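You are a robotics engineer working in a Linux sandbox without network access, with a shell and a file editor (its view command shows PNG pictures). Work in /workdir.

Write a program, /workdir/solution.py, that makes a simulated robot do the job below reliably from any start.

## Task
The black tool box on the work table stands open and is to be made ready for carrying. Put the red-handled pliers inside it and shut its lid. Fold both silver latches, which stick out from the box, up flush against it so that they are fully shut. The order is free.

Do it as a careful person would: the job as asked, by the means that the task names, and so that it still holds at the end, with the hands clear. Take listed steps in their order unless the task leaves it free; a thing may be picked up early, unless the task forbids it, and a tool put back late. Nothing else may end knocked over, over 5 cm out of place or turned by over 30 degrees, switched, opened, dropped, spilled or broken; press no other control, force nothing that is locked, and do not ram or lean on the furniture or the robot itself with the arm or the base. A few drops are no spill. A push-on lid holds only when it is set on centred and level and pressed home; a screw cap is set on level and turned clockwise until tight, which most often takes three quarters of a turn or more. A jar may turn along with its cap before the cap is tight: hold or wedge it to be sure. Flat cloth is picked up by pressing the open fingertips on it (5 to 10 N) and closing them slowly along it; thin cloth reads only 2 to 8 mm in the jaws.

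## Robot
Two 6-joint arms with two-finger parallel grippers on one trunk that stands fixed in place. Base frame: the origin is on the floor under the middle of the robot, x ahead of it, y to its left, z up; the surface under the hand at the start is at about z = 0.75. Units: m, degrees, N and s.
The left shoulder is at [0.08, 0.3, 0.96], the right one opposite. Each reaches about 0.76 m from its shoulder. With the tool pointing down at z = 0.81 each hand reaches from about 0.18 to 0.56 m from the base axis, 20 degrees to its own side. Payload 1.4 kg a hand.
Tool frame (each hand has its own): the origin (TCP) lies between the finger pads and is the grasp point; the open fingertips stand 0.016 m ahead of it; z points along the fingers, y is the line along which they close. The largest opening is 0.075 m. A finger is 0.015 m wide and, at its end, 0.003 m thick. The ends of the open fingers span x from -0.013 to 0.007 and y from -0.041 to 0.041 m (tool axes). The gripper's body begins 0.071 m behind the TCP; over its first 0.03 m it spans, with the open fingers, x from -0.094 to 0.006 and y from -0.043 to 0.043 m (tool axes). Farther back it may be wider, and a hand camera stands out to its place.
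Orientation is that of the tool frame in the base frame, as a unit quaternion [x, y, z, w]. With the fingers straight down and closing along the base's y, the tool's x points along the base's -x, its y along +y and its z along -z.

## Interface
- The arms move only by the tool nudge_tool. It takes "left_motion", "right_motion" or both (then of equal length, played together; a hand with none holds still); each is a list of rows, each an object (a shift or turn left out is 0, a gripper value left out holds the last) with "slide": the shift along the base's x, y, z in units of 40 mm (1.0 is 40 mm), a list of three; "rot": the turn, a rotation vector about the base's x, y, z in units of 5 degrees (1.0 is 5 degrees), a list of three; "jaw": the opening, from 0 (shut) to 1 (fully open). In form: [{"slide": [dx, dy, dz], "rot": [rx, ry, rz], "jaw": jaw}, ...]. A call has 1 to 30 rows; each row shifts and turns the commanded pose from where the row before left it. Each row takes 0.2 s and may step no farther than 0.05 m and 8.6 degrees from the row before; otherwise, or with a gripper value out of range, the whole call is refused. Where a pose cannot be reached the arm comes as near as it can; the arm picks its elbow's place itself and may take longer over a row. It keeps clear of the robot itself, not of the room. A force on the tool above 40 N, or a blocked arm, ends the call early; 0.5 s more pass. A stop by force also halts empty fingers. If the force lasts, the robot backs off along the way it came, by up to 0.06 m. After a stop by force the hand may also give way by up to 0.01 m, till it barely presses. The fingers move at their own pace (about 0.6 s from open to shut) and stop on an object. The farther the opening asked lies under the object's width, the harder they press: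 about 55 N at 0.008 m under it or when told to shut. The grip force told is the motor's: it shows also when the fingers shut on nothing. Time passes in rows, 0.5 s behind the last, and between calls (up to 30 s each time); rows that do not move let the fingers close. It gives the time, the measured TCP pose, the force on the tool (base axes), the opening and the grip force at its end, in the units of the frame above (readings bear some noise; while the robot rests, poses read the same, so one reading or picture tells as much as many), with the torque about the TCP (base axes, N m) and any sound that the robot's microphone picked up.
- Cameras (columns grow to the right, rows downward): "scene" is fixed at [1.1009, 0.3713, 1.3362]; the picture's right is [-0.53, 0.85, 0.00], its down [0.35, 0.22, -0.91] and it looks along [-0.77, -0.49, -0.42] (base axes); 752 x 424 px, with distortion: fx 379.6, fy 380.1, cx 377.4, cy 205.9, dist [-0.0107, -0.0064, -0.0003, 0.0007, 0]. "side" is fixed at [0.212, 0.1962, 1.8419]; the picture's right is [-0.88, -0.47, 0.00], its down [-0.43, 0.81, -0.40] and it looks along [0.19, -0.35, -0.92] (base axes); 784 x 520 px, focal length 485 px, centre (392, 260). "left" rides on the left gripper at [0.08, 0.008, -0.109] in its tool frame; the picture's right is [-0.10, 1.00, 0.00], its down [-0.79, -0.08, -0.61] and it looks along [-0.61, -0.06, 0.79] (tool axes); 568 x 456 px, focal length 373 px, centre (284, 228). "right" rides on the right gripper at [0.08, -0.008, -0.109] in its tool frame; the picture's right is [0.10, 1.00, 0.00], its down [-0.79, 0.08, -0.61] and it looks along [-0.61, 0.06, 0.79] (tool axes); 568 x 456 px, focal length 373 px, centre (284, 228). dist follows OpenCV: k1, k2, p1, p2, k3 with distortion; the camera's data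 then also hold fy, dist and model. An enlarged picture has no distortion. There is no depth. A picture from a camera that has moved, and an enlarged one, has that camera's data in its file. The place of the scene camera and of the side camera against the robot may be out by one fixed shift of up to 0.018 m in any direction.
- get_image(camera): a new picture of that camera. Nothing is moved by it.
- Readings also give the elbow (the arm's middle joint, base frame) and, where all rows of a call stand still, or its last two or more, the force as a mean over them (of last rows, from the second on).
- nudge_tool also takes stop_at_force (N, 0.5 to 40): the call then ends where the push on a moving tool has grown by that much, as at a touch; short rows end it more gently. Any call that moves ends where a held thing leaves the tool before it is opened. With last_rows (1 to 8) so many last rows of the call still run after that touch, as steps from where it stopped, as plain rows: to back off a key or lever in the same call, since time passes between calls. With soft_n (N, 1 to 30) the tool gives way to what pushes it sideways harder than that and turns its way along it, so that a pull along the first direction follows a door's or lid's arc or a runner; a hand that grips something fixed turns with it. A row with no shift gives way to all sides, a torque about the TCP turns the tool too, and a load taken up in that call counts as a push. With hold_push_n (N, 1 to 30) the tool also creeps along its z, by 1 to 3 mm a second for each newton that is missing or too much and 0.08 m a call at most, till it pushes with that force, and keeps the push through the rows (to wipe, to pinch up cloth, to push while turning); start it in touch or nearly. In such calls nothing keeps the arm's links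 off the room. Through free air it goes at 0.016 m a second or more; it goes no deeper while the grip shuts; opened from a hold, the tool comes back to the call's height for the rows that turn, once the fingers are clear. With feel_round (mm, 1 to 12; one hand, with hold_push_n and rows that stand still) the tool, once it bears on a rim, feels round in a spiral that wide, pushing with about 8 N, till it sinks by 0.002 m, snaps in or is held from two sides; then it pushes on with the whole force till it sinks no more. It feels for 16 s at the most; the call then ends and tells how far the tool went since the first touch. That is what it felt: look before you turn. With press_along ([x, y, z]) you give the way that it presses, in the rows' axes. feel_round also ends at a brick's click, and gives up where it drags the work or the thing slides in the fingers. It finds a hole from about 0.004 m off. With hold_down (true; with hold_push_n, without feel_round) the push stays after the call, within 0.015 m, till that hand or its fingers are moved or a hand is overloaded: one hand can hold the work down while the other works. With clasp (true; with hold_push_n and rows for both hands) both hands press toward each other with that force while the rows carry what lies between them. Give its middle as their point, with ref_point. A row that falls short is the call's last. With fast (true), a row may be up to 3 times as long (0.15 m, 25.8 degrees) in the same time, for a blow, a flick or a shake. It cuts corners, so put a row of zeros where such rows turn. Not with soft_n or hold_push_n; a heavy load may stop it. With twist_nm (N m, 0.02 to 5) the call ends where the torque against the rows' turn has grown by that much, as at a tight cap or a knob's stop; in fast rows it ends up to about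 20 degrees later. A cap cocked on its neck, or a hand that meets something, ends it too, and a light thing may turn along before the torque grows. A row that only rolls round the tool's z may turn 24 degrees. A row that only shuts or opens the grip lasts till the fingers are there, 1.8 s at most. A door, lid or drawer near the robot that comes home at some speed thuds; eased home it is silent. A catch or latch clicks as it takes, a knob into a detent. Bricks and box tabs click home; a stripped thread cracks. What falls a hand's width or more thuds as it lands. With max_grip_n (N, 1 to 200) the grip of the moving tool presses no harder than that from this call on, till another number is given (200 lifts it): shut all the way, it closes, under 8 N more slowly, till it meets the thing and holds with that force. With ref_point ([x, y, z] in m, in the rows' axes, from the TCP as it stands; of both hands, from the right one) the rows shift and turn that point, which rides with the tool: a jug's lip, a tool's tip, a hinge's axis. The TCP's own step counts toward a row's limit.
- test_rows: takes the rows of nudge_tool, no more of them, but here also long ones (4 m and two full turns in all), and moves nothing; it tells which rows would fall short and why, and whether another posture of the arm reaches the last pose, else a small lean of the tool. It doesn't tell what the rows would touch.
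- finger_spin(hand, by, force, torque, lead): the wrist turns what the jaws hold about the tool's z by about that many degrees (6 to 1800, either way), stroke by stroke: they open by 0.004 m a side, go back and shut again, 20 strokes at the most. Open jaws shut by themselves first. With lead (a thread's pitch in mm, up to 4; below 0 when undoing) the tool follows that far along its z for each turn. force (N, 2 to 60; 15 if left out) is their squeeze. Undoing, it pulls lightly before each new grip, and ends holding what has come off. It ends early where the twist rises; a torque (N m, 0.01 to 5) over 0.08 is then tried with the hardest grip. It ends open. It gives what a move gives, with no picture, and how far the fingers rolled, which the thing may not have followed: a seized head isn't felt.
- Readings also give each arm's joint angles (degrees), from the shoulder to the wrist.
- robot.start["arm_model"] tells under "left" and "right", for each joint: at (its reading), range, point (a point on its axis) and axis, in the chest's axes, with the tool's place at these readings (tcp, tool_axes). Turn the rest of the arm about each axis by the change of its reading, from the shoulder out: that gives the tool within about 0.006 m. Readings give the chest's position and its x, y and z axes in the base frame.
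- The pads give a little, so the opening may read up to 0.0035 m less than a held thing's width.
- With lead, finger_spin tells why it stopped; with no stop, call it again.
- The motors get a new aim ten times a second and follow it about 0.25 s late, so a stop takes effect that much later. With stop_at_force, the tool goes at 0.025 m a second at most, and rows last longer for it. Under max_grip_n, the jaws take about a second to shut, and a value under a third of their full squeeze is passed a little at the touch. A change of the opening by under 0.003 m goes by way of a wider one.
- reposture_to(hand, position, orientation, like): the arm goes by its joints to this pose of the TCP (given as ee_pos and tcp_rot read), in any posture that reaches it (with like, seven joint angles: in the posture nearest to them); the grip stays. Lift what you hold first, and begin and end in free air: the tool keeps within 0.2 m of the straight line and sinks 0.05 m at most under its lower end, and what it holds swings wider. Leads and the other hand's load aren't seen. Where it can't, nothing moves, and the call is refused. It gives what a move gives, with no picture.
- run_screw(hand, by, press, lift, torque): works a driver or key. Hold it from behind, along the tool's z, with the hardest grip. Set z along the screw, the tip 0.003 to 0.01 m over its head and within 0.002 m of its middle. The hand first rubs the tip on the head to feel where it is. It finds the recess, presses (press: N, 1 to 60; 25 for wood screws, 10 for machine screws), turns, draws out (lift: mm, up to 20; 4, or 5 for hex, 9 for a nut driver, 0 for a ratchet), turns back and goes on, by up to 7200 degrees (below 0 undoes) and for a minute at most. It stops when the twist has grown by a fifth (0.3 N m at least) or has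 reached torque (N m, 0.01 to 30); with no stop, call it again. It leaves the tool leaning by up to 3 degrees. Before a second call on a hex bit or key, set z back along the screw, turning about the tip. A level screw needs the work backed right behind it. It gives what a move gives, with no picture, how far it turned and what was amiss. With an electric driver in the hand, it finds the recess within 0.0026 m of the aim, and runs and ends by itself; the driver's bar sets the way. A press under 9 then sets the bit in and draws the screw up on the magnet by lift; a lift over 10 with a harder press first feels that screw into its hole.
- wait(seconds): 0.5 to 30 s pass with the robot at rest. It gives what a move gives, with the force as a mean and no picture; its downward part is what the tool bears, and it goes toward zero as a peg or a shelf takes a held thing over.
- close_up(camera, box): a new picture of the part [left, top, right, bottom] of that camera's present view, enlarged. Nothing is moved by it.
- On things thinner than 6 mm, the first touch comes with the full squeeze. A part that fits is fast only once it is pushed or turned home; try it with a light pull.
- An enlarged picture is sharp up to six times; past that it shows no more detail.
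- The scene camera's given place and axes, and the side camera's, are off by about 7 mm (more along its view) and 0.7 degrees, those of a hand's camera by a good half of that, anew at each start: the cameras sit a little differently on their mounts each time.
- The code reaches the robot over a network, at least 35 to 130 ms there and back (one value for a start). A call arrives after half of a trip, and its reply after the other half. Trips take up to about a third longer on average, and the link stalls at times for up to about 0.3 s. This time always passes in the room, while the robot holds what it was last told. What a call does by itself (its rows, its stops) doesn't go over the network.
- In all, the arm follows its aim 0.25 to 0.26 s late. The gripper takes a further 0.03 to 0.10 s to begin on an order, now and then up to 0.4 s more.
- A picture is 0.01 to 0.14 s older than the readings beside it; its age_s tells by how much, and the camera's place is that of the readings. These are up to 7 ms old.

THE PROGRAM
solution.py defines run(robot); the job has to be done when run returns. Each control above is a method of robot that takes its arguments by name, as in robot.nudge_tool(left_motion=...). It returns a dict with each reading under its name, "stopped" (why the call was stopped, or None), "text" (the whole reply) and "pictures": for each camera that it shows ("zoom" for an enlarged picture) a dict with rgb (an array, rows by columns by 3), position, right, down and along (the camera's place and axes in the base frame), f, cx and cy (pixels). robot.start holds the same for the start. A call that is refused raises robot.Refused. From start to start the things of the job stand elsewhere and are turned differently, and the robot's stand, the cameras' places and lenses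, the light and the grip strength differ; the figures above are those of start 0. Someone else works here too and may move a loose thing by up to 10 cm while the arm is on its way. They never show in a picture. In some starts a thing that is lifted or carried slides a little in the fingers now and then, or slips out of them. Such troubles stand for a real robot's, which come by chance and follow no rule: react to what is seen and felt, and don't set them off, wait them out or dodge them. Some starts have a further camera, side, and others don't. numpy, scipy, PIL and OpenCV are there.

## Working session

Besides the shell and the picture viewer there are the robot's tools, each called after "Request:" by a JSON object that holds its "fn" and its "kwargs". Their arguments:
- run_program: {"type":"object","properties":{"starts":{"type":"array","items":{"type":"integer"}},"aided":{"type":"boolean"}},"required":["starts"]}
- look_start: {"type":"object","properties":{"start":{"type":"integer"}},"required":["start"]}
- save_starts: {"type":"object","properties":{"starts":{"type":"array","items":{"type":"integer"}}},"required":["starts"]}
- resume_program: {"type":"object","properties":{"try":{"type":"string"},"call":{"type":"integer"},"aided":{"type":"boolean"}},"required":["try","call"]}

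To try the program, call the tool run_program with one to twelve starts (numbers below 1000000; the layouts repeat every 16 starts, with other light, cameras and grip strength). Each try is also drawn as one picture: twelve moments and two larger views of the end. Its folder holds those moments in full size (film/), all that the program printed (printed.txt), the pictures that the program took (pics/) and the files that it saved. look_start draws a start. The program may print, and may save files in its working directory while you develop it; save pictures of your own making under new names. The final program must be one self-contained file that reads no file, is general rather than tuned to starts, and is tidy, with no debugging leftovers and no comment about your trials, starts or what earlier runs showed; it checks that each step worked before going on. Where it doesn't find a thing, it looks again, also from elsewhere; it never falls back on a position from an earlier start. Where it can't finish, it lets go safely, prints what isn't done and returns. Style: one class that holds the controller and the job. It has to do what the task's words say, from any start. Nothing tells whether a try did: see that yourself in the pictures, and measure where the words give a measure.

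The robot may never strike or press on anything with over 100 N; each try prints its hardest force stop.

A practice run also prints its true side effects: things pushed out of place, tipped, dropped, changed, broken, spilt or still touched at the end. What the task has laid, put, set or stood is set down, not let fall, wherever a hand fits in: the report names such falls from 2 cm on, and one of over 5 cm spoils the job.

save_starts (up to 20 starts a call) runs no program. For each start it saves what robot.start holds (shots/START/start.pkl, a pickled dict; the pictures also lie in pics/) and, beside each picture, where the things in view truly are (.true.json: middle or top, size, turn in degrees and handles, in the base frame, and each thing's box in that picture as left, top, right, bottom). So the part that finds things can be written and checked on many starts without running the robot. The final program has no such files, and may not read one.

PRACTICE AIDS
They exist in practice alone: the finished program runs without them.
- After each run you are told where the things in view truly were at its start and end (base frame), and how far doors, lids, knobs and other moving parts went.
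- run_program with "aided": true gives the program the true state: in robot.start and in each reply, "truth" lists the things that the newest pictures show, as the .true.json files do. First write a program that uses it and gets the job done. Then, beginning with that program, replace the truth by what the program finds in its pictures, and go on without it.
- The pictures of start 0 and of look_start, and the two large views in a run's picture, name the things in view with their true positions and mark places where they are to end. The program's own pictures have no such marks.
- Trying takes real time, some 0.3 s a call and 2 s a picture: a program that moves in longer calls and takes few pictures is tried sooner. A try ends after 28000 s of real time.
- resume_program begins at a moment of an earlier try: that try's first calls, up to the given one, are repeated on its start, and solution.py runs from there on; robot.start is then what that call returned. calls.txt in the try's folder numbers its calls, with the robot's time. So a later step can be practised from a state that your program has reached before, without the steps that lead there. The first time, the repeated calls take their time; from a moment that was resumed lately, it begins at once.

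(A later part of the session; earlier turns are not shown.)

```bash
cd /workdir && wc -l main.py dev/*.py && sed -n 1,420p main.py
```

```text
  1266 main.py
   102 dev/base.py
    23 dev/e2.py
    38 dev/e3.py
    11 dev/ed.py
   104 dev/fitdims.py
    39 dev/grip.py
    50 dev/handfit.py
    30 dev/kin.py
    64 dev/log.py
    21 dev/off.py
    33 dev/rp.py
    29 dev/t.py
    16 dev/t1.py
    13 dev/t2.py
    35 dev/t3.py
     8 dev/t4.py
    15 dev/t_box.py
    17 dev/t_pl.py
    33 dev/t_plan.py
  1947 total
"""Puts the pliers into the tool box, eases its lid shut and folds up both latches.

The box is found by fitting a model of its edges to the pictures. Every fit also tells how far
that camera and its arm are out, so the hands are aimed by where they truly are. Each step picks
the best of many tool paths by reach and clearance, and is checked before the next one begins.
Units are metres and degrees; joint angles and the estimator's state are in radians.
"""
from typing import NamedTuple

import cv2
import numpy as np
from numpy.linalg import inv, norm
from scipy.ndimage import map_coordinates
from scipy.optimize import minimize
from scipy.spatial.transform import Rotation

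X, Y, Z = range(3)
SIDES = ("left", "right")

# The box. Its frame lies in the middle of its floor: x toward the hinge, y along it, z up.
DEPTH, LENGTH, WALL = 0.1025, 0.2, 0.003  # half depth, half length, wall
BOTTOM, RIM, LID_TOP = -0.004, 0.1185, 0.1745
HINGE = (0.108, 0.0, 0.1195)
LATCH_PIVOTS = ((-0.1085, 0.11, 0.091), (-0.1085, -0.11, 0.091))
LATCH_PLATE = ((-0.0115, -0.021, -0.002), (-0.0085, 0.021, 0.052))  # from its pivot, when shut
BODY, LID, LEFT_LATCH, RIGHT_LATCH = range(4)
PART_NAMES = ("body", "lid", "left latch", "right latch")
WIDE_OPEN = (0.0, 105.0, 100.0, 100.0)
LID_BALANCE = 66.0  # about here the lid stands by itself
# The fingertips' track (x, z): down in front of a latch, in under it, up, home, and away again.
LATCH_TRACK = ((-0.2, 0.16), (-0.19, 0.05), (-0.14, 0.05), (-0.142, 0.11), (-0.137, 0.126), (-0.117, 0.128), (-0.18, 0.16))

# The pliers. Their frame lies in the pivot, x toward the jaws; the lines (x, y) are those of the left half.
HANDLE = ((-0.125, 0.0205), (-0.105, 0.021), (-0.087, 0.021), (-0.067, 0.019), (-0.047, 0.0168), (-0.036, 0.015))
STEEL = ((-0.026, 0.0125), (-0.01, 0.007), (0.0, 0.0), (0.016, -0.006), (0.036, -0.004))
PLIERS_BALANCE = -0.04
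PLIERS_MIDDLE = 0.009  # above what they lie on
HELD = 0.046  # the jaws' opening across both handles
PITCHES = (-30, -15, 0, 15, 30)  # of the tool along the pliers

# The robot.
TABLE = 0.75
CLUTTER = 0.09  # the hands travel higher than this above the table
OPEN, PINCH = 0.075, 0.035  # openings of the jaws
UPPER_ARM, FOREARM, FOREARM_CRANK, WRIST = 0.264, 0.2522, 0.2402, 0.074
TOOL_LENGTH, TOOL_CRANK = 0.1663, 0.044
TRUNK = (((-0.06, -0.44, 0.8), (0.17, 0.44, 0.87)), ((-0.05, -0.04, 0.87), (0.04, 0.04, 1.6)))
DOWN = np.diag([-1.0, 1.0, -1.0, 1.0])
FINGERTIP = np.array([(1, 0, 0, 0.003), (0, 1, 0, 0), (0, 0, 1, -0.016), (0, 0, 0, 1)])  # the tool, from its tips
# Balls (x, y, z, radius) in the tool's frame; a finger's y counts from its pad outward.
FINGER_BALLS = np.array([
    (-0.005, 0.001, 0.010, 0.007), (-0.007, 0.003, -0.004, 0.011), (-0.005, 0.006, -0.022, 0.012),
    (-0.025, 0.005, -0.022, 0.011), (-0.008, 0.012, -0.044, 0.016), (-0.035, 0.012, -0.044, 0.016),
    (-0.060, 0.012, -0.050, 0.014), (-0.082, 0.012, -0.060, 0.013), (-0.008, 0.017, -0.065, 0.016),
    (-0.045, 0.017, -0.065, 0.016)])
HAND_BALLS = np.array(
    [(x, y, -0.075, 0.017) for x in (-0.008, -0.044, -0.08) for y in (-0.034, -0.011, 0.011, 0.034)]
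    + [(-0.044, 0, z, 0.033) for z in (-0.1, -0.135, -0.17)] + [(-0.08, 0, -0.095, 0.02)]
    + [(x, 0, -0.12, 0.012) for x in (0.0, 0.025, 0.05)] + [(0.086, 0, -0.117, 0.025)])


def other(side):
    return "left" if side == "right" else "right"


def turn(axis, degrees):
    """Turns about a frame's own axis, as 4 x 4 matrices."""
    angle = np.radians(degrees)
    pose = np.zeros(np.shape(angle) + (4, 4)) + np.eye(4)
    i, j = (axis + 1) % 3, (axis + 2) % 3
    pose[..., i, i] = pose[..., j, j] = np.cos(angle)
    pose[..., j, i], pose[..., i, j] = np.sin(angle), -np.sin(angle)
    return pose


def shift(x=0.0, y=0.0, z=0.0):
    """Shifts, as 4 x 4 matrices."""
    offset = np.stack(np.broadcast_arrays(x, y, z), -1)
    pose = np.zeros(offset.shape[:-1] + (4, 4)) + np.eye(4)
    pose[..., :3, 3] = offset
    return pose


def to_pose(vector):
    """The pose for a shift and a rotation vector."""
    vector = np.asarray(vector, float)
    pose = shift(vector[..., 0], vector[..., 1], vector[..., 2])
    pose[..., :3, :3] = Rotation.from_rotvec(vector[..., 3:]).as_matrix()
    return pose


def to_vector(pose):
    """The shift and the rotation vector of a pose."""
    return np.r_[pose[:3, 3], Rotation.from_matrix(pose[:3, :3]).as_rotvec()]


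def place(pose, points):
    """Points (n, 3) of a frame in the frame that holds it."""
    return np.asarray(points) @ np.swapaxes(pose[..., :3, :3], -1, -2) + pose[..., None, :3, 3]


def grid(*values):
    """All combinations of the values, each as a column."""
    return [axis.reshape(-1, 1) for axis in np.meshgrid(*(np.asarray(v, float) for v in values))]


def leaning(heading, tilt, lean=0.0):
    """The tool with its fingers down, tilted forward by tilt and sideways by lean."""
    return turn(Z, heading) @ turn(X, lean) @ turn(Y, -np.asarray(tilt)) @ DOWN


class Pliers(NamedTuple):
    """Where the pliers are and how far they are spread; how well they matched, and how much of them showed."""

    pose: np.ndarray
    spread: float = 0.0
    score: float = 1.0
    shown: float = 1.0

    def points(self, half=HANDLE + STEEL):
        """Points (x, y) of the left half and their twins on the right, in the frame that holds the pliers."""
        left = np.c_[half, np.zeros(len(half))] @ turn(Z, self.spread / 2)[:3, :3]
        return place(self.pose, np.vstack([left, left * (1, -1, 1)]))

    @property
    def middle(self):
        return place(self.pose, [(PLIERS_BALANCE, 0, 0)])[0]


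class ToolBoxPacker:
    """The controller and the job. A step that cannot go on raises RuntimeError."""

    ROWS = {"box": 0, "left arm": 1, "right arm": 2, "left": 3, "right": 4, "scene": 5, "side": 6}

    def __init__(self, robot):
        self.robot = robot
        self.reading = start = robot.start
        self.rng = np.random.default_rng(0)
        self.fixed_cameras = [name for name in ("side", "scene") if name in start["pictures"]]
        self.shoulder, self.joint_sign, self.joint_range = {}, {}, {}
        for side in SIDES:
            model = start["arm_model"][side]
            points, axes = np.array(model["point"]) + start["chest position"], np.array(model["axis"])
            self.shoulder[side] = np.r_[points[0, :2], points[1, 2]]
            self.joint_sign[side] = np.sign([axes[0, Z], 1, 1, 1, -axes[5, X], -axes[6, Z]])
            self.joint_range[side] = np.sort([self.joints_from(side, end) for end in np.transpose(model["range"])], 0)
        self.aim = {side: self.read_pose(side) for side in SIDES}
        self.trim = {side: np.zeros(3) for side in SIDES}
        self.jaw = {side: OPEN for side in SIDES}
        self.load = {side: None for side in SIDES}  # the pliers, in the frame of the tool that holds them
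        self.pliers = None  # where they were last known to lie
        self.lenses = {side: dict(start["pictures"][side]) for side in SIDES}
        self.lens_mounts = {side: inv(self.aim[side]) @ self.given_pose(self.lenses[side]) for side in SIDES}

        # The estimator: the box's pose, each arm's joint errors and each camera's mounting error.
        self.state = np.zeros((len(self.ROWS), 6))
        self.state[0, Z] = TABLE + 0.01
        arm = np.radians([1.0, 1.0, 1.5, 2.0, 2.0, 4.0])
        hand_camera = np.r_[0.002, 0.002, 0.003, np.radians([0.4] * 3)]
        fixed_camera = np.r_[0.01, 0.01, 0.013, np.radians([0.6] * 3)]
        box = np.r_[1.0, 1.0, 0.015, np.radians([2.0, 2.0, 180.0])]
        self.covariance = np.diag(np.r_[box, arm, arm, hand_camera, hand_camera, fixed_camera, fixed_camera] ** 2)
        self.last_look = {side: self.read_joints(side) for side in SIDES}
        self.box_found = False
        self.angles = np.array(WIDE_OPEN)
        self.build_box_model()

    # ------------------------------------------------------------------ kinematics

    def joints_from(self, side, degrees):
        """Heading, shoulder, elbow, wrist pitch, wrist swing and roll from the seven readings."""
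        return np.radians(np.delete(degrees, 2) - [0, 0, 0, 0, 90, 0]) * self.joint_sign[side]

    def read_joints(self, side):
        return self.joints_from(side, self.reading[side + "_joint angles"])

    def read_pose(self, side):
        pose = shift(*self.reading[side + "_ee_pos"])
        pose[:3, :3] = Rotation.from_quat(self.reading[side + "_tcp_rot"]).as_matrix()
        return pose

    def joint_errors(self, side):
        return self.state[self.ROWS[side + " arm"]]

    def joints(self, side):
        """The joints' true angles."""
        return self.inverse(side, self.read_pose(side))[0] + self.joint_errors(side)

    def tool(self, side):
        """The tool's true pose."""
        return self.forward(side, self.joints(side))

    def links(self, side, joints):
        """The frames of the upper arm, the forearm, the wrist and the tool; z runs along each."""
        q = np.moveaxis(np.degrees(joints), -1, 0)
        crank = np.degrees(FOREARM_CRANK)
        upper = shift(*self.shoulder[side]) @ turn(Z, q[0]) @ shift(x=0.02) @ turn(Y, q[1])
        fore = upper @ shift(z=UPPER_ARM) @ turn(Y, q[2] - crank)
        wrist = fore @ shift(z=FOREARM) @ turn(Y, q[3] + crank)
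        tool = wrist @ shift(z=WRIST) @ turn(X, q[4]) @ turn(Z, q[5]) @ shift(TOOL_CRANK, 0, TOOL_LENGTH)
        return upper, fore, wrist, tool

    def forward(self, side, joints):
        return self.links(side, joints)[-1]

    def inverse(self, side, pose):
        """The joint angles for tool poses, and the degrees left to the nearest joint limit."""
        x, z = pose[..., :3, X], pose[..., :3, Z]
        centre = pose[..., :3, 3] - TOOL_LENGTH * z - TOOL_CRANK * x - self.shoulder[side]
        heading = np.arctan2(centre[..., Y], centre[..., X])
        cos, sin = np.cos(heading), np.sin(heading)
        swing = np.arcsin(np.clip(z[..., X] * sin - z[..., Y] * cos, -1, 1))
        pitch = (np.arctan2(z[..., X] * cos + z[..., Y] * sin, z[..., Z]) + 0.6) % (2 * np.pi) - 0.6
        out = np.hypot(centre[..., X], centre[..., Y]) - 0.02 - WRIST * np.sin(pitch)
        up = centre[..., Z] - WRIST * np.cos(pitch)
        bend = np.arccos(np.clip((out**2 + up**2 - UPPER_ARM**2 - FOREARM**2) / (2 * UPPER_ARM * FOREARM), -1, 1))
        shoulder = np.arctan2(out, up) - np.arctan2(FOREARM * np.sin(bend), UPPER_ARM + FOREARM * np.cos(bend))
        elbow = bend + FOREARM_CRANK
        unrolled = np.stack([np.cos(pitch) * cos, np.cos(pitch) * sin, -np.sin(pitch)], -1)
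        roll = np.arctan2((x * np.cross(z, unrolled)).sum(-1), (x * unrolled).sum(-1))
        joints = np.stack([heading, shoulder, elbow, pitch - shoulder - elbow, swing, roll], -1)
        return joints, self.joint_room(side, joints)

    def joint_room(self, side, joints):
        """Degrees to the nearest limit, by the true and by the read angles; a straight elbow is one."""
        low, high = self.joint_range[side]
        errors = self.joint_errors(side)
        room = np.minimum(joints - low - np.maximum(errors, 0), high - joints + np.minimum(errors, 0)).min(-1)
        return np.degrees(np.minimum(room, joints[..., 2] - FOREARM_CRANK - np.radians(14)))

    # ------------------------------------------------------------------ the box and the room

    def build_box_model(self):
        """Sets up the box's solids and points along its edges, each in the frame of the shut box."""
        solids, edges = [], []
        for part, closed, rim in ((BODY, BOTTOM, RIM), (LID, LID_TOP, RIM + 0.001)):
            inner = closed + (-BOTTOM if part == BODY else -WALL)
            name = PART_NAMES[part]
            solids.append((part, "floor" if part == BODY else name, (-DEPTH, -LENGTH, closed), (DEPTH, LENGTH, inner)))
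            for s in (-1, 1):
                solids.append((part, name, (s * DEPTH, -LENGTH, closed), (s * (DEPTH - WALL), LENGTH, rim)))
                solids.append((part, "lid side" if part == LID else name,
                               (-DEPTH, s * LENGTH, closed), (DEPTH, s * (LENGTH - WALL), rim)))
            for inset, far in ((0.0, closed), (WALL, inner)):
                corners = np.array([(-1, -1), (-1, 1), (1, 1), (1, -1)]) * (DEPTH - inset, LENGTH - inset)
                for a, b in zip(corners, np.roll(corners, 1, 0)):
                    edges += [(part, (*a, rim), (*b, rim)), (part, (*a, far), (*b, far)), (part, (*a, rim), (*a, far))]
        solids.append((LID, "handle", (-0.008, -0.075, LID_TOP + 0.022), (0.008, 0.075, LID_TOP + 0.038)))
        for part, pivot in zip((LEFT_LATCH, RIGHT_LATCH), LATCH_PIVOTS):
            low, high = np.add(LATCH_PLATE, pivot)
            solids.append((part, PART_NAMES[part], low, high))
            x = (low[X] + high[X]) / 2
            corners = [(x, low[Y], low[Z]), (x, low[Y], high[Z]), (x, high[Y], high[Z]), (x, high[Y], low[Z])]
            edges += [(part, a, b) for a, b in zip(corners, corners[1:])]
        self.solid_part, self.solid_name, low, high = (np.array(column) for column in zip(*solids))
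        self.solid_frame, self.solid_half = shift(*((low + high) / 2).T), abs(high - low) / 2
        starts, steps, parts, numbers = [], [], [], []
        for number, (part, a, b) in enumerate(edges):
            count = int(norm(np.subtract(b, a)) / (0.014 if part <= LID else 0.006))
            starts.append(np.linspace(a, b, 2 * count + 1)[1::2])
            steps += [np.subtract(b, a) / count] * count
            parts += [part] * count
            numbers += [number] * count
        self.edge_point, self.edge_step = np.vstack(starts), np.array(steps)
        self.edge_part, self.edge_number = np.array(parts), np.array(numbers)

    @staticmethod
    def part_pose(part, angle):
        """Where the lid or a latch stands in the box's frame when it is open by that angle."""
        pivot = np.array(HINGE if part == LID else LATCH_PIVOTS[part - LEFT_LATCH])
        return shift(*pivot) @ turn(Y, angle if part == LID else -np.asarray(angle)) @ shift(*-pivot)

    def part_poses(self, angles):
        return np.array([np.eye(4)] + [self.part_pose(part, angles[part]) for part in range(LID, RIGHT_LATCH + 1)])

    def edges(self, angles):
        """The points on the box's edges and the step from each to the next, in the box's frame."""
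        poses = self.part_poses(angles)[self.edge_part]
        points = np.einsum("nij,nj->ni", poses[:, :3, :3], self.edge_point) + poses[:, :3, 3]
        return points, np.einsum("nij,nj->ni", poses[:, :3, :3], self.edge_step)

    @staticmethod
    def box_from(vector):
        x, y, z, roll, pitch, yaw = np.moveaxis(vector, -1, 0)
        return shift(x, y, z) @ turn(Z, np.degrees(yaw)) @ turn(Y, np.degrees(pitch)) @ turn(X, np.degrees(roll))

    @property
    def box(self):
        return self.box_from(self.state[0])

    @property
    def table(self):
        """The table's height: that of the box's lower end."""
        if not self.box_found:
            return TABLE
        return place(self.box, [(0, -LENGTH, BOTTOM), (0, LENGTH, BOTTOM)])[:, Z].min()

    def solids(self, angles=None, box=None, floor=0.0):
        """The frames, half sizes and names of all that is in the way, with the table raised by floor."""
        low, high = np.transpose(TRUNK + (((-2, -2, 0), (2, 2, self.table + floor)),), (1, 0, 2))
        frames, halves, names = shift(*((low + high) / 2).T), (high - low) / 2, np.array(["trunk", "trunk", "table"])
        if box is None and not self.box_found:
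            return frames, halves, names
        parts = self.part_poses(self.angles if angles is None else angles)[self.solid_part]
        placed = (self.box if box is None else box) @ parts @ self.solid_frame
        return np.vstack([frames, placed]), np.vstack([halves, self.solid_half]), np.r_[names, self.solid_name]

    def balls(self, side, joints, jaw):
        """Balls that cover an arm: those of the fingers, the hand, the forearm and the upper arm."""
        upper, fore, wrist, tool = self.links(side, joints)
        finger = FINGER_BALLS + (0, jaw / 2, 0, 0)
        groups = (
            (tool, np.vstack([finger, finger * (1, -1, 1, 1)])),
            (tool, HAND_BALLS),
            (wrist, np.array([(0, 0, 0, 0.044), (-0.04, 0, WRIST, 0.04), (-0.068, 0, WRIST, 0.04)])),
            (fore, np.array([(-0.055 * (1 - s), 0, s * FOREARM, 0.038) for s in (0.2, 0.4, 0.6, 0.8)])),
            (upper, np.array([(0, 0, s * UPPER_ARM, 0.045) for s in (-0.15, 0, 0.2, 0.4, 0.6, 0.8, 1)])))
        return [(place(frame, balls[:, :3]), balls[:, 3]) for frame, balls in groups]

    def arm_balls(self, side):
        centres, radii = zip(*self.balls(side, self.joints(side), self.reading[side + "_grip_width"]))
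        return np.vstack(centres), np.concatenate(radii)

    def clearance(self, side, joints, jaw, solids, touch=(), load=None):
        """The least distance of the arm from the solids, from itself and from the other arm.

        The fingers and the pliers in them (load) may touch the solids named in touch.
        """
        frames, halves, names = solids
        fingers, hand, wrist, fore, upper = self.balls(side, joints, jaw)
        soft = [fingers]
        if load is not None:
            points = load.points()
            soft.append((place(self.forward(side, joints), points), np.full(len(points), 0.009)))
        other_arm = self.arm_balls(other(side))
        least = np.full(joints.shape[:-1], np.inf)
        for groups, skipped in ((soft, touch), ([hand, wrist, fore], ())):
            centres = np.concatenate([group[0] for group in groups], -2)
            radii = np.concatenate([group[1] for group in groups])
            for frame, half, name in zip(frames, halves, names):
                if name not in skipped:
                    beyond = abs((centres - frame[:3, 3]) @ frame[:3, :3]) - half
                    distance = norm(np.maximum(beyond, 0), axis=-1) + np.minimum(beyond.max(-1), 0)
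                    least = np.minimum(least, (distance - radii).min(-1))
        pairs = [(group, upper) for group in (*soft, hand)] + [(group, other_arm) for group in (*soft, hand, wrist, fore)]
        for (a, radii_a), (b, radii_b) in pairs:
            squares = (a**2).sum(-1)[..., None] + (b**2).sum(-1)[..., None, :] - 2 * a @ np.swapaxes(b, -1, -2)
            least = np.minimum(least, (np.sqrt(np.maximum(squares, 0)) - radii_a[:, None] - radii_b).min((-1, -2)))
        return least

    # ------------------------------------------------------------------ moving

    def move(self, side, poses, jaws=None, pace=0.03, **options):
        """Takes the tool through true poses in straight lines, pace metres a row at most."""
        poses = np.reshape(poses, (-1, 4, 4))
        jaws = np.broadcast_to(self.jaw[side] if jaws is None else jaws, len(poses))
        goals = shift(*self.trim[side]) @ self.forward(side, self.inverse(side, poses)[0] - self.joint_errors(side))
        rows = []
        for goal, jaw in zip(goals, jaws):
            slide = goal[:3, 3] - self.aim[side][:3, 3]
            rotation = np.degrees(to_vector(goal @ inv(self.aim[side]))[3:])
            count = int(max(norm(slide) / pace, norm(rotation) / min(7.0, 400 * pace))) + 1
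            rows += [{"slide": (slide / count / 0.04).tolist(), "rot": (rotation / count / 5).tolist(),
                      "jaw": float(np.clip(jaw / OPEN, 0, 1))}] * count
            self.aim[side], self.jaw[side] = goal, jaw
        for first in range(0, len(rows), 30):
            self.play(side, rows[first:first + 30], **options)

    def play(self, side, rows, **options):
        """Sends one call. If it ends early, the commanded pose starts anew from where the tool is."""
        try:
            self.reading = self.robot.nudge_tool(**{side + "_motion": rows}, **options)
            trouble = self.reading["stopped"] or ("out of reach" in self.reading["text"] and "a pose is out of reach")
        except self.robot.Refused as refusal:
            trouble = f"a move was refused ({refusal})"
        if trouble:
            self.aim[side], self.trim[side] = self.read_pose(side), np.zeros(3)
            raise RuntimeError(f"{side} hand: {trouble}")

    def grip(self, side, opening, force=200):
        """Opens or shuts the fingers and returns the width that they reach."""
        self.jaw[side] = opening
        self.play(side, [{"jaw": float(opening / OPEN)}] * 4, max_grip_n=force)
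        return self.reading[side + "_grip_width"]

    def miss(self, side, pose):
        """From the tool to where it should be."""
        return pose[:3, 3] - self.tool(side)[:3, 3]

    def settle(self, side, pose, within=0.002, most=0.02):
        """Offsets the commands till the soft arm has come to the pose; the offset stays."""
        for _ in range(4):
            miss = self.miss(side, pose)
            if norm(miss) < within:
                return
            self.trim[side] = self.trim[side] + 0.8 * miss
            self.trim[side] *= min(1.0, most / norm(self.trim[side]))
            self.move(side, pose, pace=0.01)

    def touch_down(self, side, pose, depth, give=0.004):
        """Lowers the tool from the pose till it lags by give, depth at most; returns how far it sank."""
        lag = self.miss(side, pose)[Z]
        for sunk in np.arange(0.003, depth + 0.003, 0.003):
            lower = shift(z=-sunk) @ pose
            self.move(side, lower, pace=0.01)
            lag = max(lag, self.miss(side, lower)[Z])
            if self.miss(side, lower)[Z] < lag - give:
                break
        return pose[Z, 3] - self.tool(side)[Z, 3]

    def travel(self, side, pose, jaw=None, pace=0.04):
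        """Goes through free air, above the things on the table, by way of other postures if need be."""
        jaw = self.jaw[side] if jaw is None else jaw
        start, goal = self.joints(side), self.inverse(side, pose)[0]
        solids = self.solids(floor=CLUTTER)

        def clearance(joints):
            return self.clearance(side, joints, max(jaw, self.jaw[side]), solids, load=self.load[side])

        needed = min(0.03, *clearance(np.array([start, goal]))) - 0.003
```

```bash
cd /workdir && sed -n 420,800p main.py
```

```text
        needed = min(0.03, *clearance(np.array([start, goal]))) - 0.003
        thirds = np.linspace(start, goal, 4)
        for spread, count in ((0, 1), (8, 40), (16, 80), (30, 160), (45, 320)):
            corners = np.tile(thirds, (count, 1, 1))
            scatter = self.rng.normal(size=(count, 1, 6)) + 0.5 * self.rng.normal(size=(count, 2, 6))
            corners[:, 1:3] += np.radians(spread) * scatter * (0.7, 1, 1, 1, 0.7, 0.7)
            corners = corners[(self.joint_room(side, corners[:, 1:3]) > (5 if spread else 0)).all(1)]
            routes = np.concatenate([np.linspace(corners[:, k], corners[:, k + 1], 9, axis=1)[:, 1:]
                                     for k in range(3)], 1)
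            gaps = clearance(routes)
            cost = norm(np.diff(corners, axis=1), axis=-1).sum(1) + 100 * np.maximum(0.05 - gaps, 0).mean(1)
            cost[gaps.min(1) < needed] = np.inf
            if np.isfinite(cost).any():
                best = corners[np.argmin(cost)]
                steps = [np.linspace(a, b, int(abs(b - a).max() / np.radians(5)) + 2)[1:] for a, b in zip(best, best[1:])]
                self.trim[side] = np.zeros(3)
                self.move(side, self.forward(side, np.vstack(steps)), jaw, pace)
                return
        raise RuntimeError(f"{side} hand: no clear way through the air")

    def rest_pose(self, side):
        """Close to the shoulder and off to the hand's own side."""
        heading = 35 if side == "left" else -35
        return shift(*self.shoulder[side]) @ turn(Z, heading) @ shift(0.27, 0, 0.05) @ leaning(0, 15)

    def park(self, side):
        if norm(self.miss(side, self.rest_pose(side))) > 0.02:
            self.travel(side, self.rest_pose(side))

    def back_off(self, side):
        """Draws the hand out of a tight place in short straight moves."""
        self.trim[side] = np.zeros(3)
        ways = np.array(grid(*[(-1, 0, 1)] * 3))[..., 0].T
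        for _ in range(6):
            tool, joints = self.tool(side), self.joints(side)
            free = self.clearance(side, joints, self.jaw[side], self.solids(floor=CLUTTER), load=self.load[side])
            if free > 0.015:
                return
            steps = np.vstack([ways[ways.any(1) & (ways[:, Z] >= 0)], -tool[:3, Z]])
            steps = steps / norm(steps, axis=1)[:, None]
            reach = steps[:, None] * np.linspace(0.01, 0.04, 4)[:, None]
            paths = shift(*np.moveaxis(reach, -1, 0)) @ tool
            joints, room = self.inverse(side, paths)
            gaps = self.clearance(side, joints, self.jaw[side], self.solids(), load=self.load[side])
            merit = np.minimum(gaps, 0.03).mean(1) + 0.006 * (steps[:, Z] - steps @ tool[:3, Z]) - (room.min(1) < 1)
            self.move(side, paths[np.argmax(merit)], pace=0.012)

    def search(self, build, bounds, sides=SIDES, jaw=OPEN, touch=(), angles=None, load=None, least=0.004):
        """Seeks the tool path with the most joint room and clearance for its cost: (merit, side, path) or None.

        build turns columns of values within bounds into paths and their costs.
        touch (as a list) and angles may differ from one pose of the paths to the next.
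        """
        low, high = np.transpose(bounds)
        plans = []
        for side in sides:
            values = self.rng.uniform(low, high, (15000, len(low)))
            for spread in (0.14, 0.08, 0.05, 0.03, 0.015, 0):
                paths, cost = build(*values.T[..., None])
                joints, room = self.inverse(side, paths)
                outward = np.degrees(joints[..., 0].mean(1)) * (1 if side == "left" else -1)
                room = np.min([room.min(1), 60 - outward, 55 - np.degrees(abs(np.diff(joints, axis=1)).max((1, 2)))], 0)
                kept = np.argsort(-np.minimum(room, 6), kind="stable")[:1200]
                kept = kept[room[kept] > -10]
                if not len(kept):
                    break
                values, paths, cost, joints, room = values[kept], paths[kept], cost[kept, 0], joints[kept], room[kept]
                gap = np.min([self.clearance(side, joints[:, k], jaw, self.solids(None if angles is None else angles[k]),
                                             touch[k] if isinstance(touch, list) else touch, load)
                              for k in range(paths.shape[1])], 0)
                merit = (np.minimum(room, 14) / 14 - 0.3 * np.maximum(5 - room, 0) - cost
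                         + 75 * np.minimum(gap, 0.02) - 200 * np.maximum(least + 0.002 - gap, 0))
                order = np.argsort(-merit)
                plans += [(merit[i], side, paths[i]) for i in order[(room[order] > 4) & (gap[order] > least)][:1]]
                best = values[order[:16]]
                scatter = spread * (high - low) * self.rng.normal(size=(400, len(low))) * self.rng.uniform(0.3, 1.3, (400, 1))
                values = np.vstack([best, np.clip(np.resize(best, scatter.shape) + scatter, low, high)])
        return max(plans, key=lambda plan: plan[0], default=None)

    # ------------------------------------------------------------------ pictures

    @staticmethod
    def given_pose(picture):
        pose = shift(*picture["position"])
        axes = np.transpose([picture["right"], picture["down"], picture["along"]])
        pose[:3, :3] = Rotation.from_matrix(axes).as_matrix()
        return pose

    def take_picture(self, camera):
        picture = dict(self.robot.get_image(camera=camera)["pictures"][camera])
        picture.update(name=camera, given=self.given_pose(picture))
        if camera in SIDES:
            picture["joints"] = self.read_joints(camera)
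        picture["light"] = cv2.GaussianBlur(np.log(picture["rgb"].astype(np.float32).mean(2) + 12), (0, 0), 0.7)
        return picture

    def camera_pose(self, picture, state=None):
        """The camera's true pose."""
        state, name = self.state if state is None else state, picture["name"]
        pose = picture["given"] @ to_pose(state[self.ROWS[name]])
        if name in SIDES:
            joints = picture["joints"]
            pose = self.forward(name, joints + state[self.ROWS[name + " arm"]]) @ inv(self.forward(name, joints)) @ pose
        return pose

    @staticmethod
    def project(picture, points):
        """The pixels (column, row) of points in the camera's frame, and which of them lie in the picture."""
        depth = np.maximum(points[..., Z], 1e-3)
        x, y = np.clip(points[..., X] / depth, -1.6, 1.6), np.clip(points[..., Y] / depth, -1.6, 1.6)
        if "dist" in picture:
            k1, k2, p1, p2, k3 = picture["dist"]
            r = x * x + y * y
            gain = 1 + r * (k1 + r * (k2 + r * k3))
            x, y = x * gain + 2 * p1 * x * y + p2 * (r + 2 * x * x), y * gain + p1 * (r + 2 * y * y) + 2 * p2 * x * y
        u, v = picture["f"] * x + picture["cx"] - 0.5, picture.get("fy", picture["f"]) * y + picture["cy"] - 0.5
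        height, width = picture["rgb"].shape[:2]
        return np.stack([u, v], -1), (depth > 0.03) & (u > 3) & (u < width - 4) & (v > 3) & (v < height - 4)

    @staticmethod
    def unblocked(points, eye, solids=((), (), ()), balls=None):
        """Which points (n, 3) can be seen from the eye, past the solids and the balls."""
        free = np.ones(len(points), bool)
        for frame, half, name in zip(*solids):
            if name == "table":
                continue
            start = (points - frame[:3, 3]) @ frame[:3, :3]
            way = (eye - frame[:3, 3]) @ frame[:3, :3] - start + 1e-12
            a, b = (0.0003 - half - start) / way, (half - 0.0003 - start) / way
            enter, leave = np.minimum(a, b).max(1), np.maximum(a, b).min(1)
            free &= (leave < np.maximum(enter, 0.004 / norm(way, axis=1))) | (enter > 1)
        if balls is not None:
            centres, radii = balls[0] - eye, balls[1] + 0.004
            far = norm(centres, axis=1) > radii + 0.02
            centres, radii = centres[far], radii[far]
            distance = norm(points - eye, axis=1)[:, None]
            along = np.clip((points - eye) @ centres.T / distance, 0, distance)
            nearest = (centres**2).sum(1) - 2 * along * ((points - eye) @ centres.T / distance) + along**2
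            free &= (nearest > radii**2).all(1)
        return free

    def robot_balls(self):
        centres, radii = zip(*(self.arm_balls(side) for side in SIDES))
        return np.vstack(centres), np.concatenate(radii)

    def viewpoint(self, side, points, groups, near=None):
        """A tool pose from which the hand's camera sees most of the points, from many of their groups.

        It is sought around the joint angles near, else all over the space in front of the arm.
        """
        if near is None:
            inward = -1 if side == "left" else 1
            joints = np.radians(self.rng.uniform((-45, -25, 45, 20, -35, -70), (45, 45, 125, 85, 35, 70), (1500, 6)))
            joints[:, 0] += np.radians(15) * inward
            effort = 0.03 * norm(joints - self.joints(side), axis=1)
        else:
            joints = near + np.radians(self.rng.normal(size=(1500, 6)) * self.rng.uniform(3, 25, (1500, 1)))
            effort = 0.35 * norm(joints - near, axis=1)
        lens, mount = self.lenses[side], self.lens_mounts[side]
        cameras = self.forward(side, joints) @ mount
        fingers = FINGER_BALLS + (0, self.jaw[side] / 2, 0, 0)
        hand = np.vstack([fingers, fingers * (1, -1, 1, 1), HAND_BALLS])
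        hand = place(inv(mount), hand[:, :3]), hand[:, 3]
        local = place(inv(cameras), points)
        framed = self.project(lens, local * (1.1, 1.1, 1))[1] & (norm(local, axis=-1) < 0.65)
        promise = framed.mean(1) * (self.joint_room(side, joints) > 6)
        order = np.argsort(effort - promise)[:400]
        order = order[promise[order] > 0]
        order = order[self.clearance(side, joints[order], OPEN, self.solids(floor=CLUTTER), load=self.load[side]) > 0.04]
        solids, merits = self.solids(), []
        for i in order[:120]:
            seen = framed[i] & self.unblocked(points, cameras[i, :3, 3], solids)
            seen &= self.unblocked(local[i], np.zeros(3), balls=hand)
            merits.append(np.sqrt(np.bincount(groups, seen)).sum())
        if not merits or max(merits) == 0:
            raise RuntimeError(f"{side} hand: no place to look from")
        return self.forward(side, joints[order[np.argmax(np.array(merits) / max(merits) - effort[order[:120]])]])

    # ------------------------------------------------------------------ finding the box

    @staticmethod
    def edge_maps(picture, reach):
        """For each of 12 directions, how surely a straight edge runs that way within reach pixels."""
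        if ("edges", reach) not in picture:
            down, right = np.gradient(cv2.GaussianBlur(picture["light"], (0, 0), 0.8))
            maps = []
            for angle in np.arange(12) * np.pi / 12:
                cos, sin = np.cos(angle), np.sin(angle)
                a, b = np.meshgrid(np.arange(-7, 8), np.arange(-7, 8))
                line = np.exp(-((a * cos + b * sin) / 6) ** 2 - ((b * cos - a * sin) / 0.8) ** 2).astype(np.float32)
                across = abs(cv2.filter2D(np.float32(down * cos - right * sin), -1, line / line.sum()))
                along = cv2.filter2D(np.float32(abs(right * cos + down * sin)), -1, line / line.sum())
                edge = np.clip(across / 0.02, 0, 1) * np.clip(1.5 - 3 * along / (across + 1e-4), 0, 1)
                edge = cv2.dilate(edge, np.ones((reach, reach), np.uint8))
                maps.append(cv2.GaussianBlur(edge, (0, 0), 0.4 * reach + 0.4))
            picture["edges", reach] = np.array(maps)
        return picture["edges", reach]

    def edge_support(self, picture, views, points, steps, reach):
        """How well edges of the picture follow the model's, for poses of the box in the camera's frame."""
        maps = self.edge_maps(picture, reach)
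        pixels, framed = self.project(picture, place(views, points))
        way = self.project(picture, place(views, points + steps))[0] - pixels
        direction = np.rint(np.arctan2(way[..., 1], way[..., 0]) * 12 / np.pi).astype(int) % 12
        u, v = np.moveaxis(np.rint(pixels * framed[..., None]).astype(int), -1, 0)
        weight = np.minimum(norm(way, axis=-1), 8) * framed
        return ((maps[direction, v, u] - 0.3) * weight).sum(-1)

    def edges_in_sight(self, picture, view, angles):
        """Which edge points the camera should see, with the box at that pose in its frame."""
        camera, points = self.camera_pose(picture), self.edges(angles)[0]
        solids = self.solids(angles, camera @ view)
        framed = self.project(picture, place(view, points))[1]
        return framed & self.unblocked(place(camera @ view, points), camera[:3, 3], solids, self.robot_balls())

    def fit_box(self, picture, view, radii):
        """Fits the box's pose in the camera's frame and its parts' angles to the nearest edges."""
        angles, along = self.angles.copy(), np.arange(-4.0, 5.0)
        for radius in radii:
            seen = self.edges_in_sight(picture, view, angles)
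            points, steps = (values[seen] for values in self.edges(angles))
            pixels = self.project(picture, place(view, points))[0]
            tangent = self.project(picture, place(view, points + steps))[0] - pixels
            length = norm(tangent, axis=1) + 1e-9
            tangent /= length[:, None]
            normal = tangent[:, ::-1] * (1, -1)
            across = np.arange(-radius - 1, radius + 1.1, 0.5)
            probes = (pixels[:, None, None] + across[:, None, None] * normal[:, None, None]
                      + along[:, None] * tangent[:, None, None])
            profile = map_coordinates(picture["light"], [probes[..., 1], probes[..., 0]], order=1, mode="nearest").mean(2)
            slope = abs(profile[:, 2:] - profile[:, :-2])
            peak = slope[:, 1:-1] * (slope[:, 1:-1] >= np.maximum(slope[:, 2:], slope[:, :-2]))
            strength, across = np.clip(peak / 0.07, 0, 1) * (peak > 0.018), across[2:-2]
            nearest = np.argmax(strength * np.exp(-(across / radius) ** 2), 1)
            targets = pixels + across[nearest, None] * normal
            strength, length = strength[np.arange(len(nearest)), nearest], np.minimum(length, 8)

            def misfit(change):
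                moved = self.edges(angles + np.r_[0, np.degrees(change[6:])])[0][seen]
                return ((self.project(picture, place(view @ to_pose(change[:6]), moved))[0] - targets) * normal).sum(1)

            change = np.zeros(9)
            error = misfit(change)
            slopes = np.transpose([misfit(step) - error for step in 1e-5 * np.eye(9)]) / 1e-5
            for _ in range(3):
                weight = strength * length / 8 / (1 + ((error + slopes @ change) / (0.3 * radius + 0.3)) ** 2)
                information = slopes.T @ (slopes * weight[:, None])
                change = -np.linalg.solve(information + np.diag([4e4] * 3 + [1e3] * 3 + [1e2] * 3), slopes.T @ (weight * error))
            view = view @ to_pose(change[:6])
            angles = np.clip(angles + np.r_[0, np.degrees(change[6:])], 0, WIDE_OPEN)
        fitting = (abs(error + slopes @ change) < 1.2) * np.minimum(2 * strength, 1) * length
        fitted, expected = (np.bincount(self.edge_part[seen], values, 4) for values in (fitting, length))
        return {"view": view, "angles": angles, "information": information[:6, :6], "fitted": fitted,
                "expected": expected, "support": fitted.sum() - 0.4 * expected.sum()}

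    def guesses_nearby(self, picture):
        """The likeliest poses of the box in the camera's frame, within the estimate's uncertainty."""
        view, slopes = self.predict(picture, self.state)
        spread = slopes @ self.covariance @ slopes.T + np.diag([0.002] * 3 + [0.003] * 3) ** 2
        seen = self.edges_in_sight(picture, view, self.angles)
        points, steps = (values[seen] for values in self.edges(self.angles))
        changes = np.zeros((1, 6))
        for scale, reach, kept in ((1.3, 9, 30), (0.5, 7, 12), (0.2, 3, 3)):
            scatter = scale * self.rng.multivariate_normal(np.zeros(6), spread, 2400)
            changes = np.vstack([changes, scatter + np.resize(changes, scatter.shape)])
            changes = changes[np.argsort(-self.edge_support(picture, view @ to_pose(changes), points, steps, reach))[:kept]]
        return [view, *(view @ to_pose(changes))]

    def guesses_anywhere(self, picture):
        """The likeliest poses of the box in the camera's frame, from all over the table."""
        x, y, yaw = (v[:, 0] for v in grid(np.arange(0.3, 0.9, 0.016), np.arange(-0.55, 0.55, 0.016), np.arange(-110, 111, 5)))
        views = inv(self.camera_pose(picture)) @ shift(x, y, self.state[0, Z]) @ turn(Z, yaw)
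        middles = np.array([(a, b, 0.02) for a in (-0.05, 0.05) for b in (-0.15, -0.05, 0.05, 0.15)])
        middles = np.vstack([middles, place(self.part_pose(LID, self.angles[LID]), middles + (0, 0, RIM + 0.01))])
        pixels, framed = self.project(picture, place(views, middles))
        u, v = np.moveaxis(np.rint(pixels * framed[..., None]).astype(int), -1, 0)
        dark = picture["light"] < np.log(110)
        plausible = np.flatnonzero(((dark[v, u] & framed).sum(1) >= 0.75 * framed.sum(1)) & (framed.mean(1) > 0.4))
        points, steps = self.edges(self.angles)
        support = np.zeros(len(plausible))
        for first in range(0, len(plausible), 3000):
            batch = plausible[first:first + 3000]
            support[first:first + 3000] = self.edge_support(picture, views[batch], points[::7], steps[::7], 9)
        chosen = []
        for i in plausible[np.argsort(-support)[:1500]]:
            if len(chosen) < 40 and all(np.hypot(x[i] - x[j], y[i] - y[j]) > 0.03 or abs(yaw[i] - yaw[j]) > 8 for j in chosen):
                chosen.append(i)
        guesses = []
        for view in views[chosen]:
            seen = self.edges_in_sight(picture, view, self.angles)
            for scale, reach in ((1.0, 7), (0.4, 3)):
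                near = view @ to_pose(scale * self.rng.normal(size=(300, 6)) * (0.01, 0.01, 0.008, 0.025, 0.025, 0.04))
                support = self.edge_support(picture, near, points[seen][::2], steps[seen][::2], reach)
                view = near[np.argmax(support)]
            guesses.append((support.max(), view))
        return [view for _, view in sorted(guesses, key=lambda guess: -guess[0])[:5]]

    def predict(self, picture, state):
        """The box's pose in the camera's frame, and how it changes with the state."""
        def view(values):
            return inv(self.camera_pose(picture, values)) @ self.box_from(values[0])

        expected = view(state)
        changes = 1e-5 * np.eye(state.size).reshape(-1, *state.shape)
        return expected, np.transpose([to_vector(inv(expected) @ view(state + change)) for change in changes]) / 1e-5

    def loosen(self, row, spread):
        """Adds uncertainty to six values of the state."""
        index = 6 * self.ROWS[row] + np.arange(6)
        self.covariance[index, index] += np.square(spread)

    def box_may_have_slid(self, distance):
        self.loosen("box", (distance, distance, 0, 0, 0, 5 * distance))

    def fuse(self, picture, fit):
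        """Takes a fit into the estimate, by an iterated Kalman step."""
        noise = inv(fit["information"] / 6 + np.eye(6)) + np.diag([0.001] * 3 + [0.002] * 3) ** 2
        state = self.state
        for _ in range(3):
            view, slopes = self.predict(picture, state)
            surprise = to_vector(inv(view) @ fit["view"]) + slopes @ (state - self.state).ravel()
            spread = slopes @ self.covariance @ slopes.T + noise
            if surprise @ np.linalg.solve(spread, surprise) > 30:
                self.box_may_have_slid(0.05)
                spread = slopes @ self.covariance @ slopes.T + noise
            gain = self.covariance @ slopes.T @ inv(spread)
            state = self.state + (gain @ surprise).reshape(state.shape)
        self.state, self.covariance = state, self.covariance - gain @ spread @ gain.T

    def observe(self, picture, anywhere=False):
        """Fits the box to a picture and, if it fits well, brings the estimate up to date."""
        name = picture["name"]
        if name in SIDES:
            moved = norm(picture["joints"] - self.last_look[name])
            self.loosen(name + " arm", np.radians(np.full(6, 0.1 + 0.2 * np.sqrt(moved))))
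            self.last_look[name] = picture["joints"]
        guesses = self.guesses_anywhere(picture) if anywhere else self.guesses_nearby(picture)
        fits = [self.fit_box(picture, view, (6, 5, 4, 3, 2, 2)) for view in guesses]
        fit = max(fits, key=lambda fit: fit["support"], default=None)
        if fit is None or fit["expected"].sum() < 500 or fit["fitted"].sum() < 0.6 * fit["expected"].sum():
            return None
        if anywhere:
            box = self.camera_pose(picture) @ fit["view"]
            self.state[0, [0, 1, 5]] = box[X, 3], box[Y, 3], np.arctan2(box[Y, X], box[X, X])
            self.box_may_have_slid(0.1)
        self.fuse(picture, fit)
        self.box_found = True
        if fit["fitted"][LID] > max(150, 0.6 * fit["expected"][LID]):
            self.angles[LID] = fit["angles"][LID]
        return fit

    def measure_angle(self, part, pictures):
        """The angle at which the lid or a latch fits the pictures best, and the support for each angle."""
        candidates = np.arange(0, WIDE_OPEN[part] + 1, 2.5)
        support = np.zeros(len(candidates))
        for picture in pictures:
            view = inv(self.camera_pose(picture)) @ self.box
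            for i, angle in enumerate(candidates):
                angles = np.where(np.arange(4) == part, angle, self.angles)
                seen = self.edges_in_sight(picture, view, angles) & (self.edge_part == part)
                points, steps = (values[seen] for values in self.edges(angles))
                support[i] += self.edge_support(picture, view, points, steps, 5 if part == LID else 3)
        return candidates[np.argmax(support)], support

    def find_box(self, lid_moved=False):
        """Looks for the box with the fixed cameras, and with the hands' if these do not show it."""
        pictures = [self.take_picture(camera) for camera in self.fixed_cameras]
        if lid_moved:
            self.angles[LID] = self.measure_angle(LID, pictures)[0]
        if self.box_found and any([self.observe(picture) for picture in pictures]):
            return
        for picture in pictures:
            if self.observe(picture, anywhere=True):
                for other in pictures:
                    if other is not picture:
                        self.observe(other)
                return
        for heading in (0, -25, 25):
            for side in SIDES:
                inward = (heading - 30) * (1 if side == "left" else -1)
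                self.travel(side, shift(*self.shoulder[side]) @ turn(Z, inward) @ shift(0.27, 0, 0.16) @ leaning(0, 25))
```

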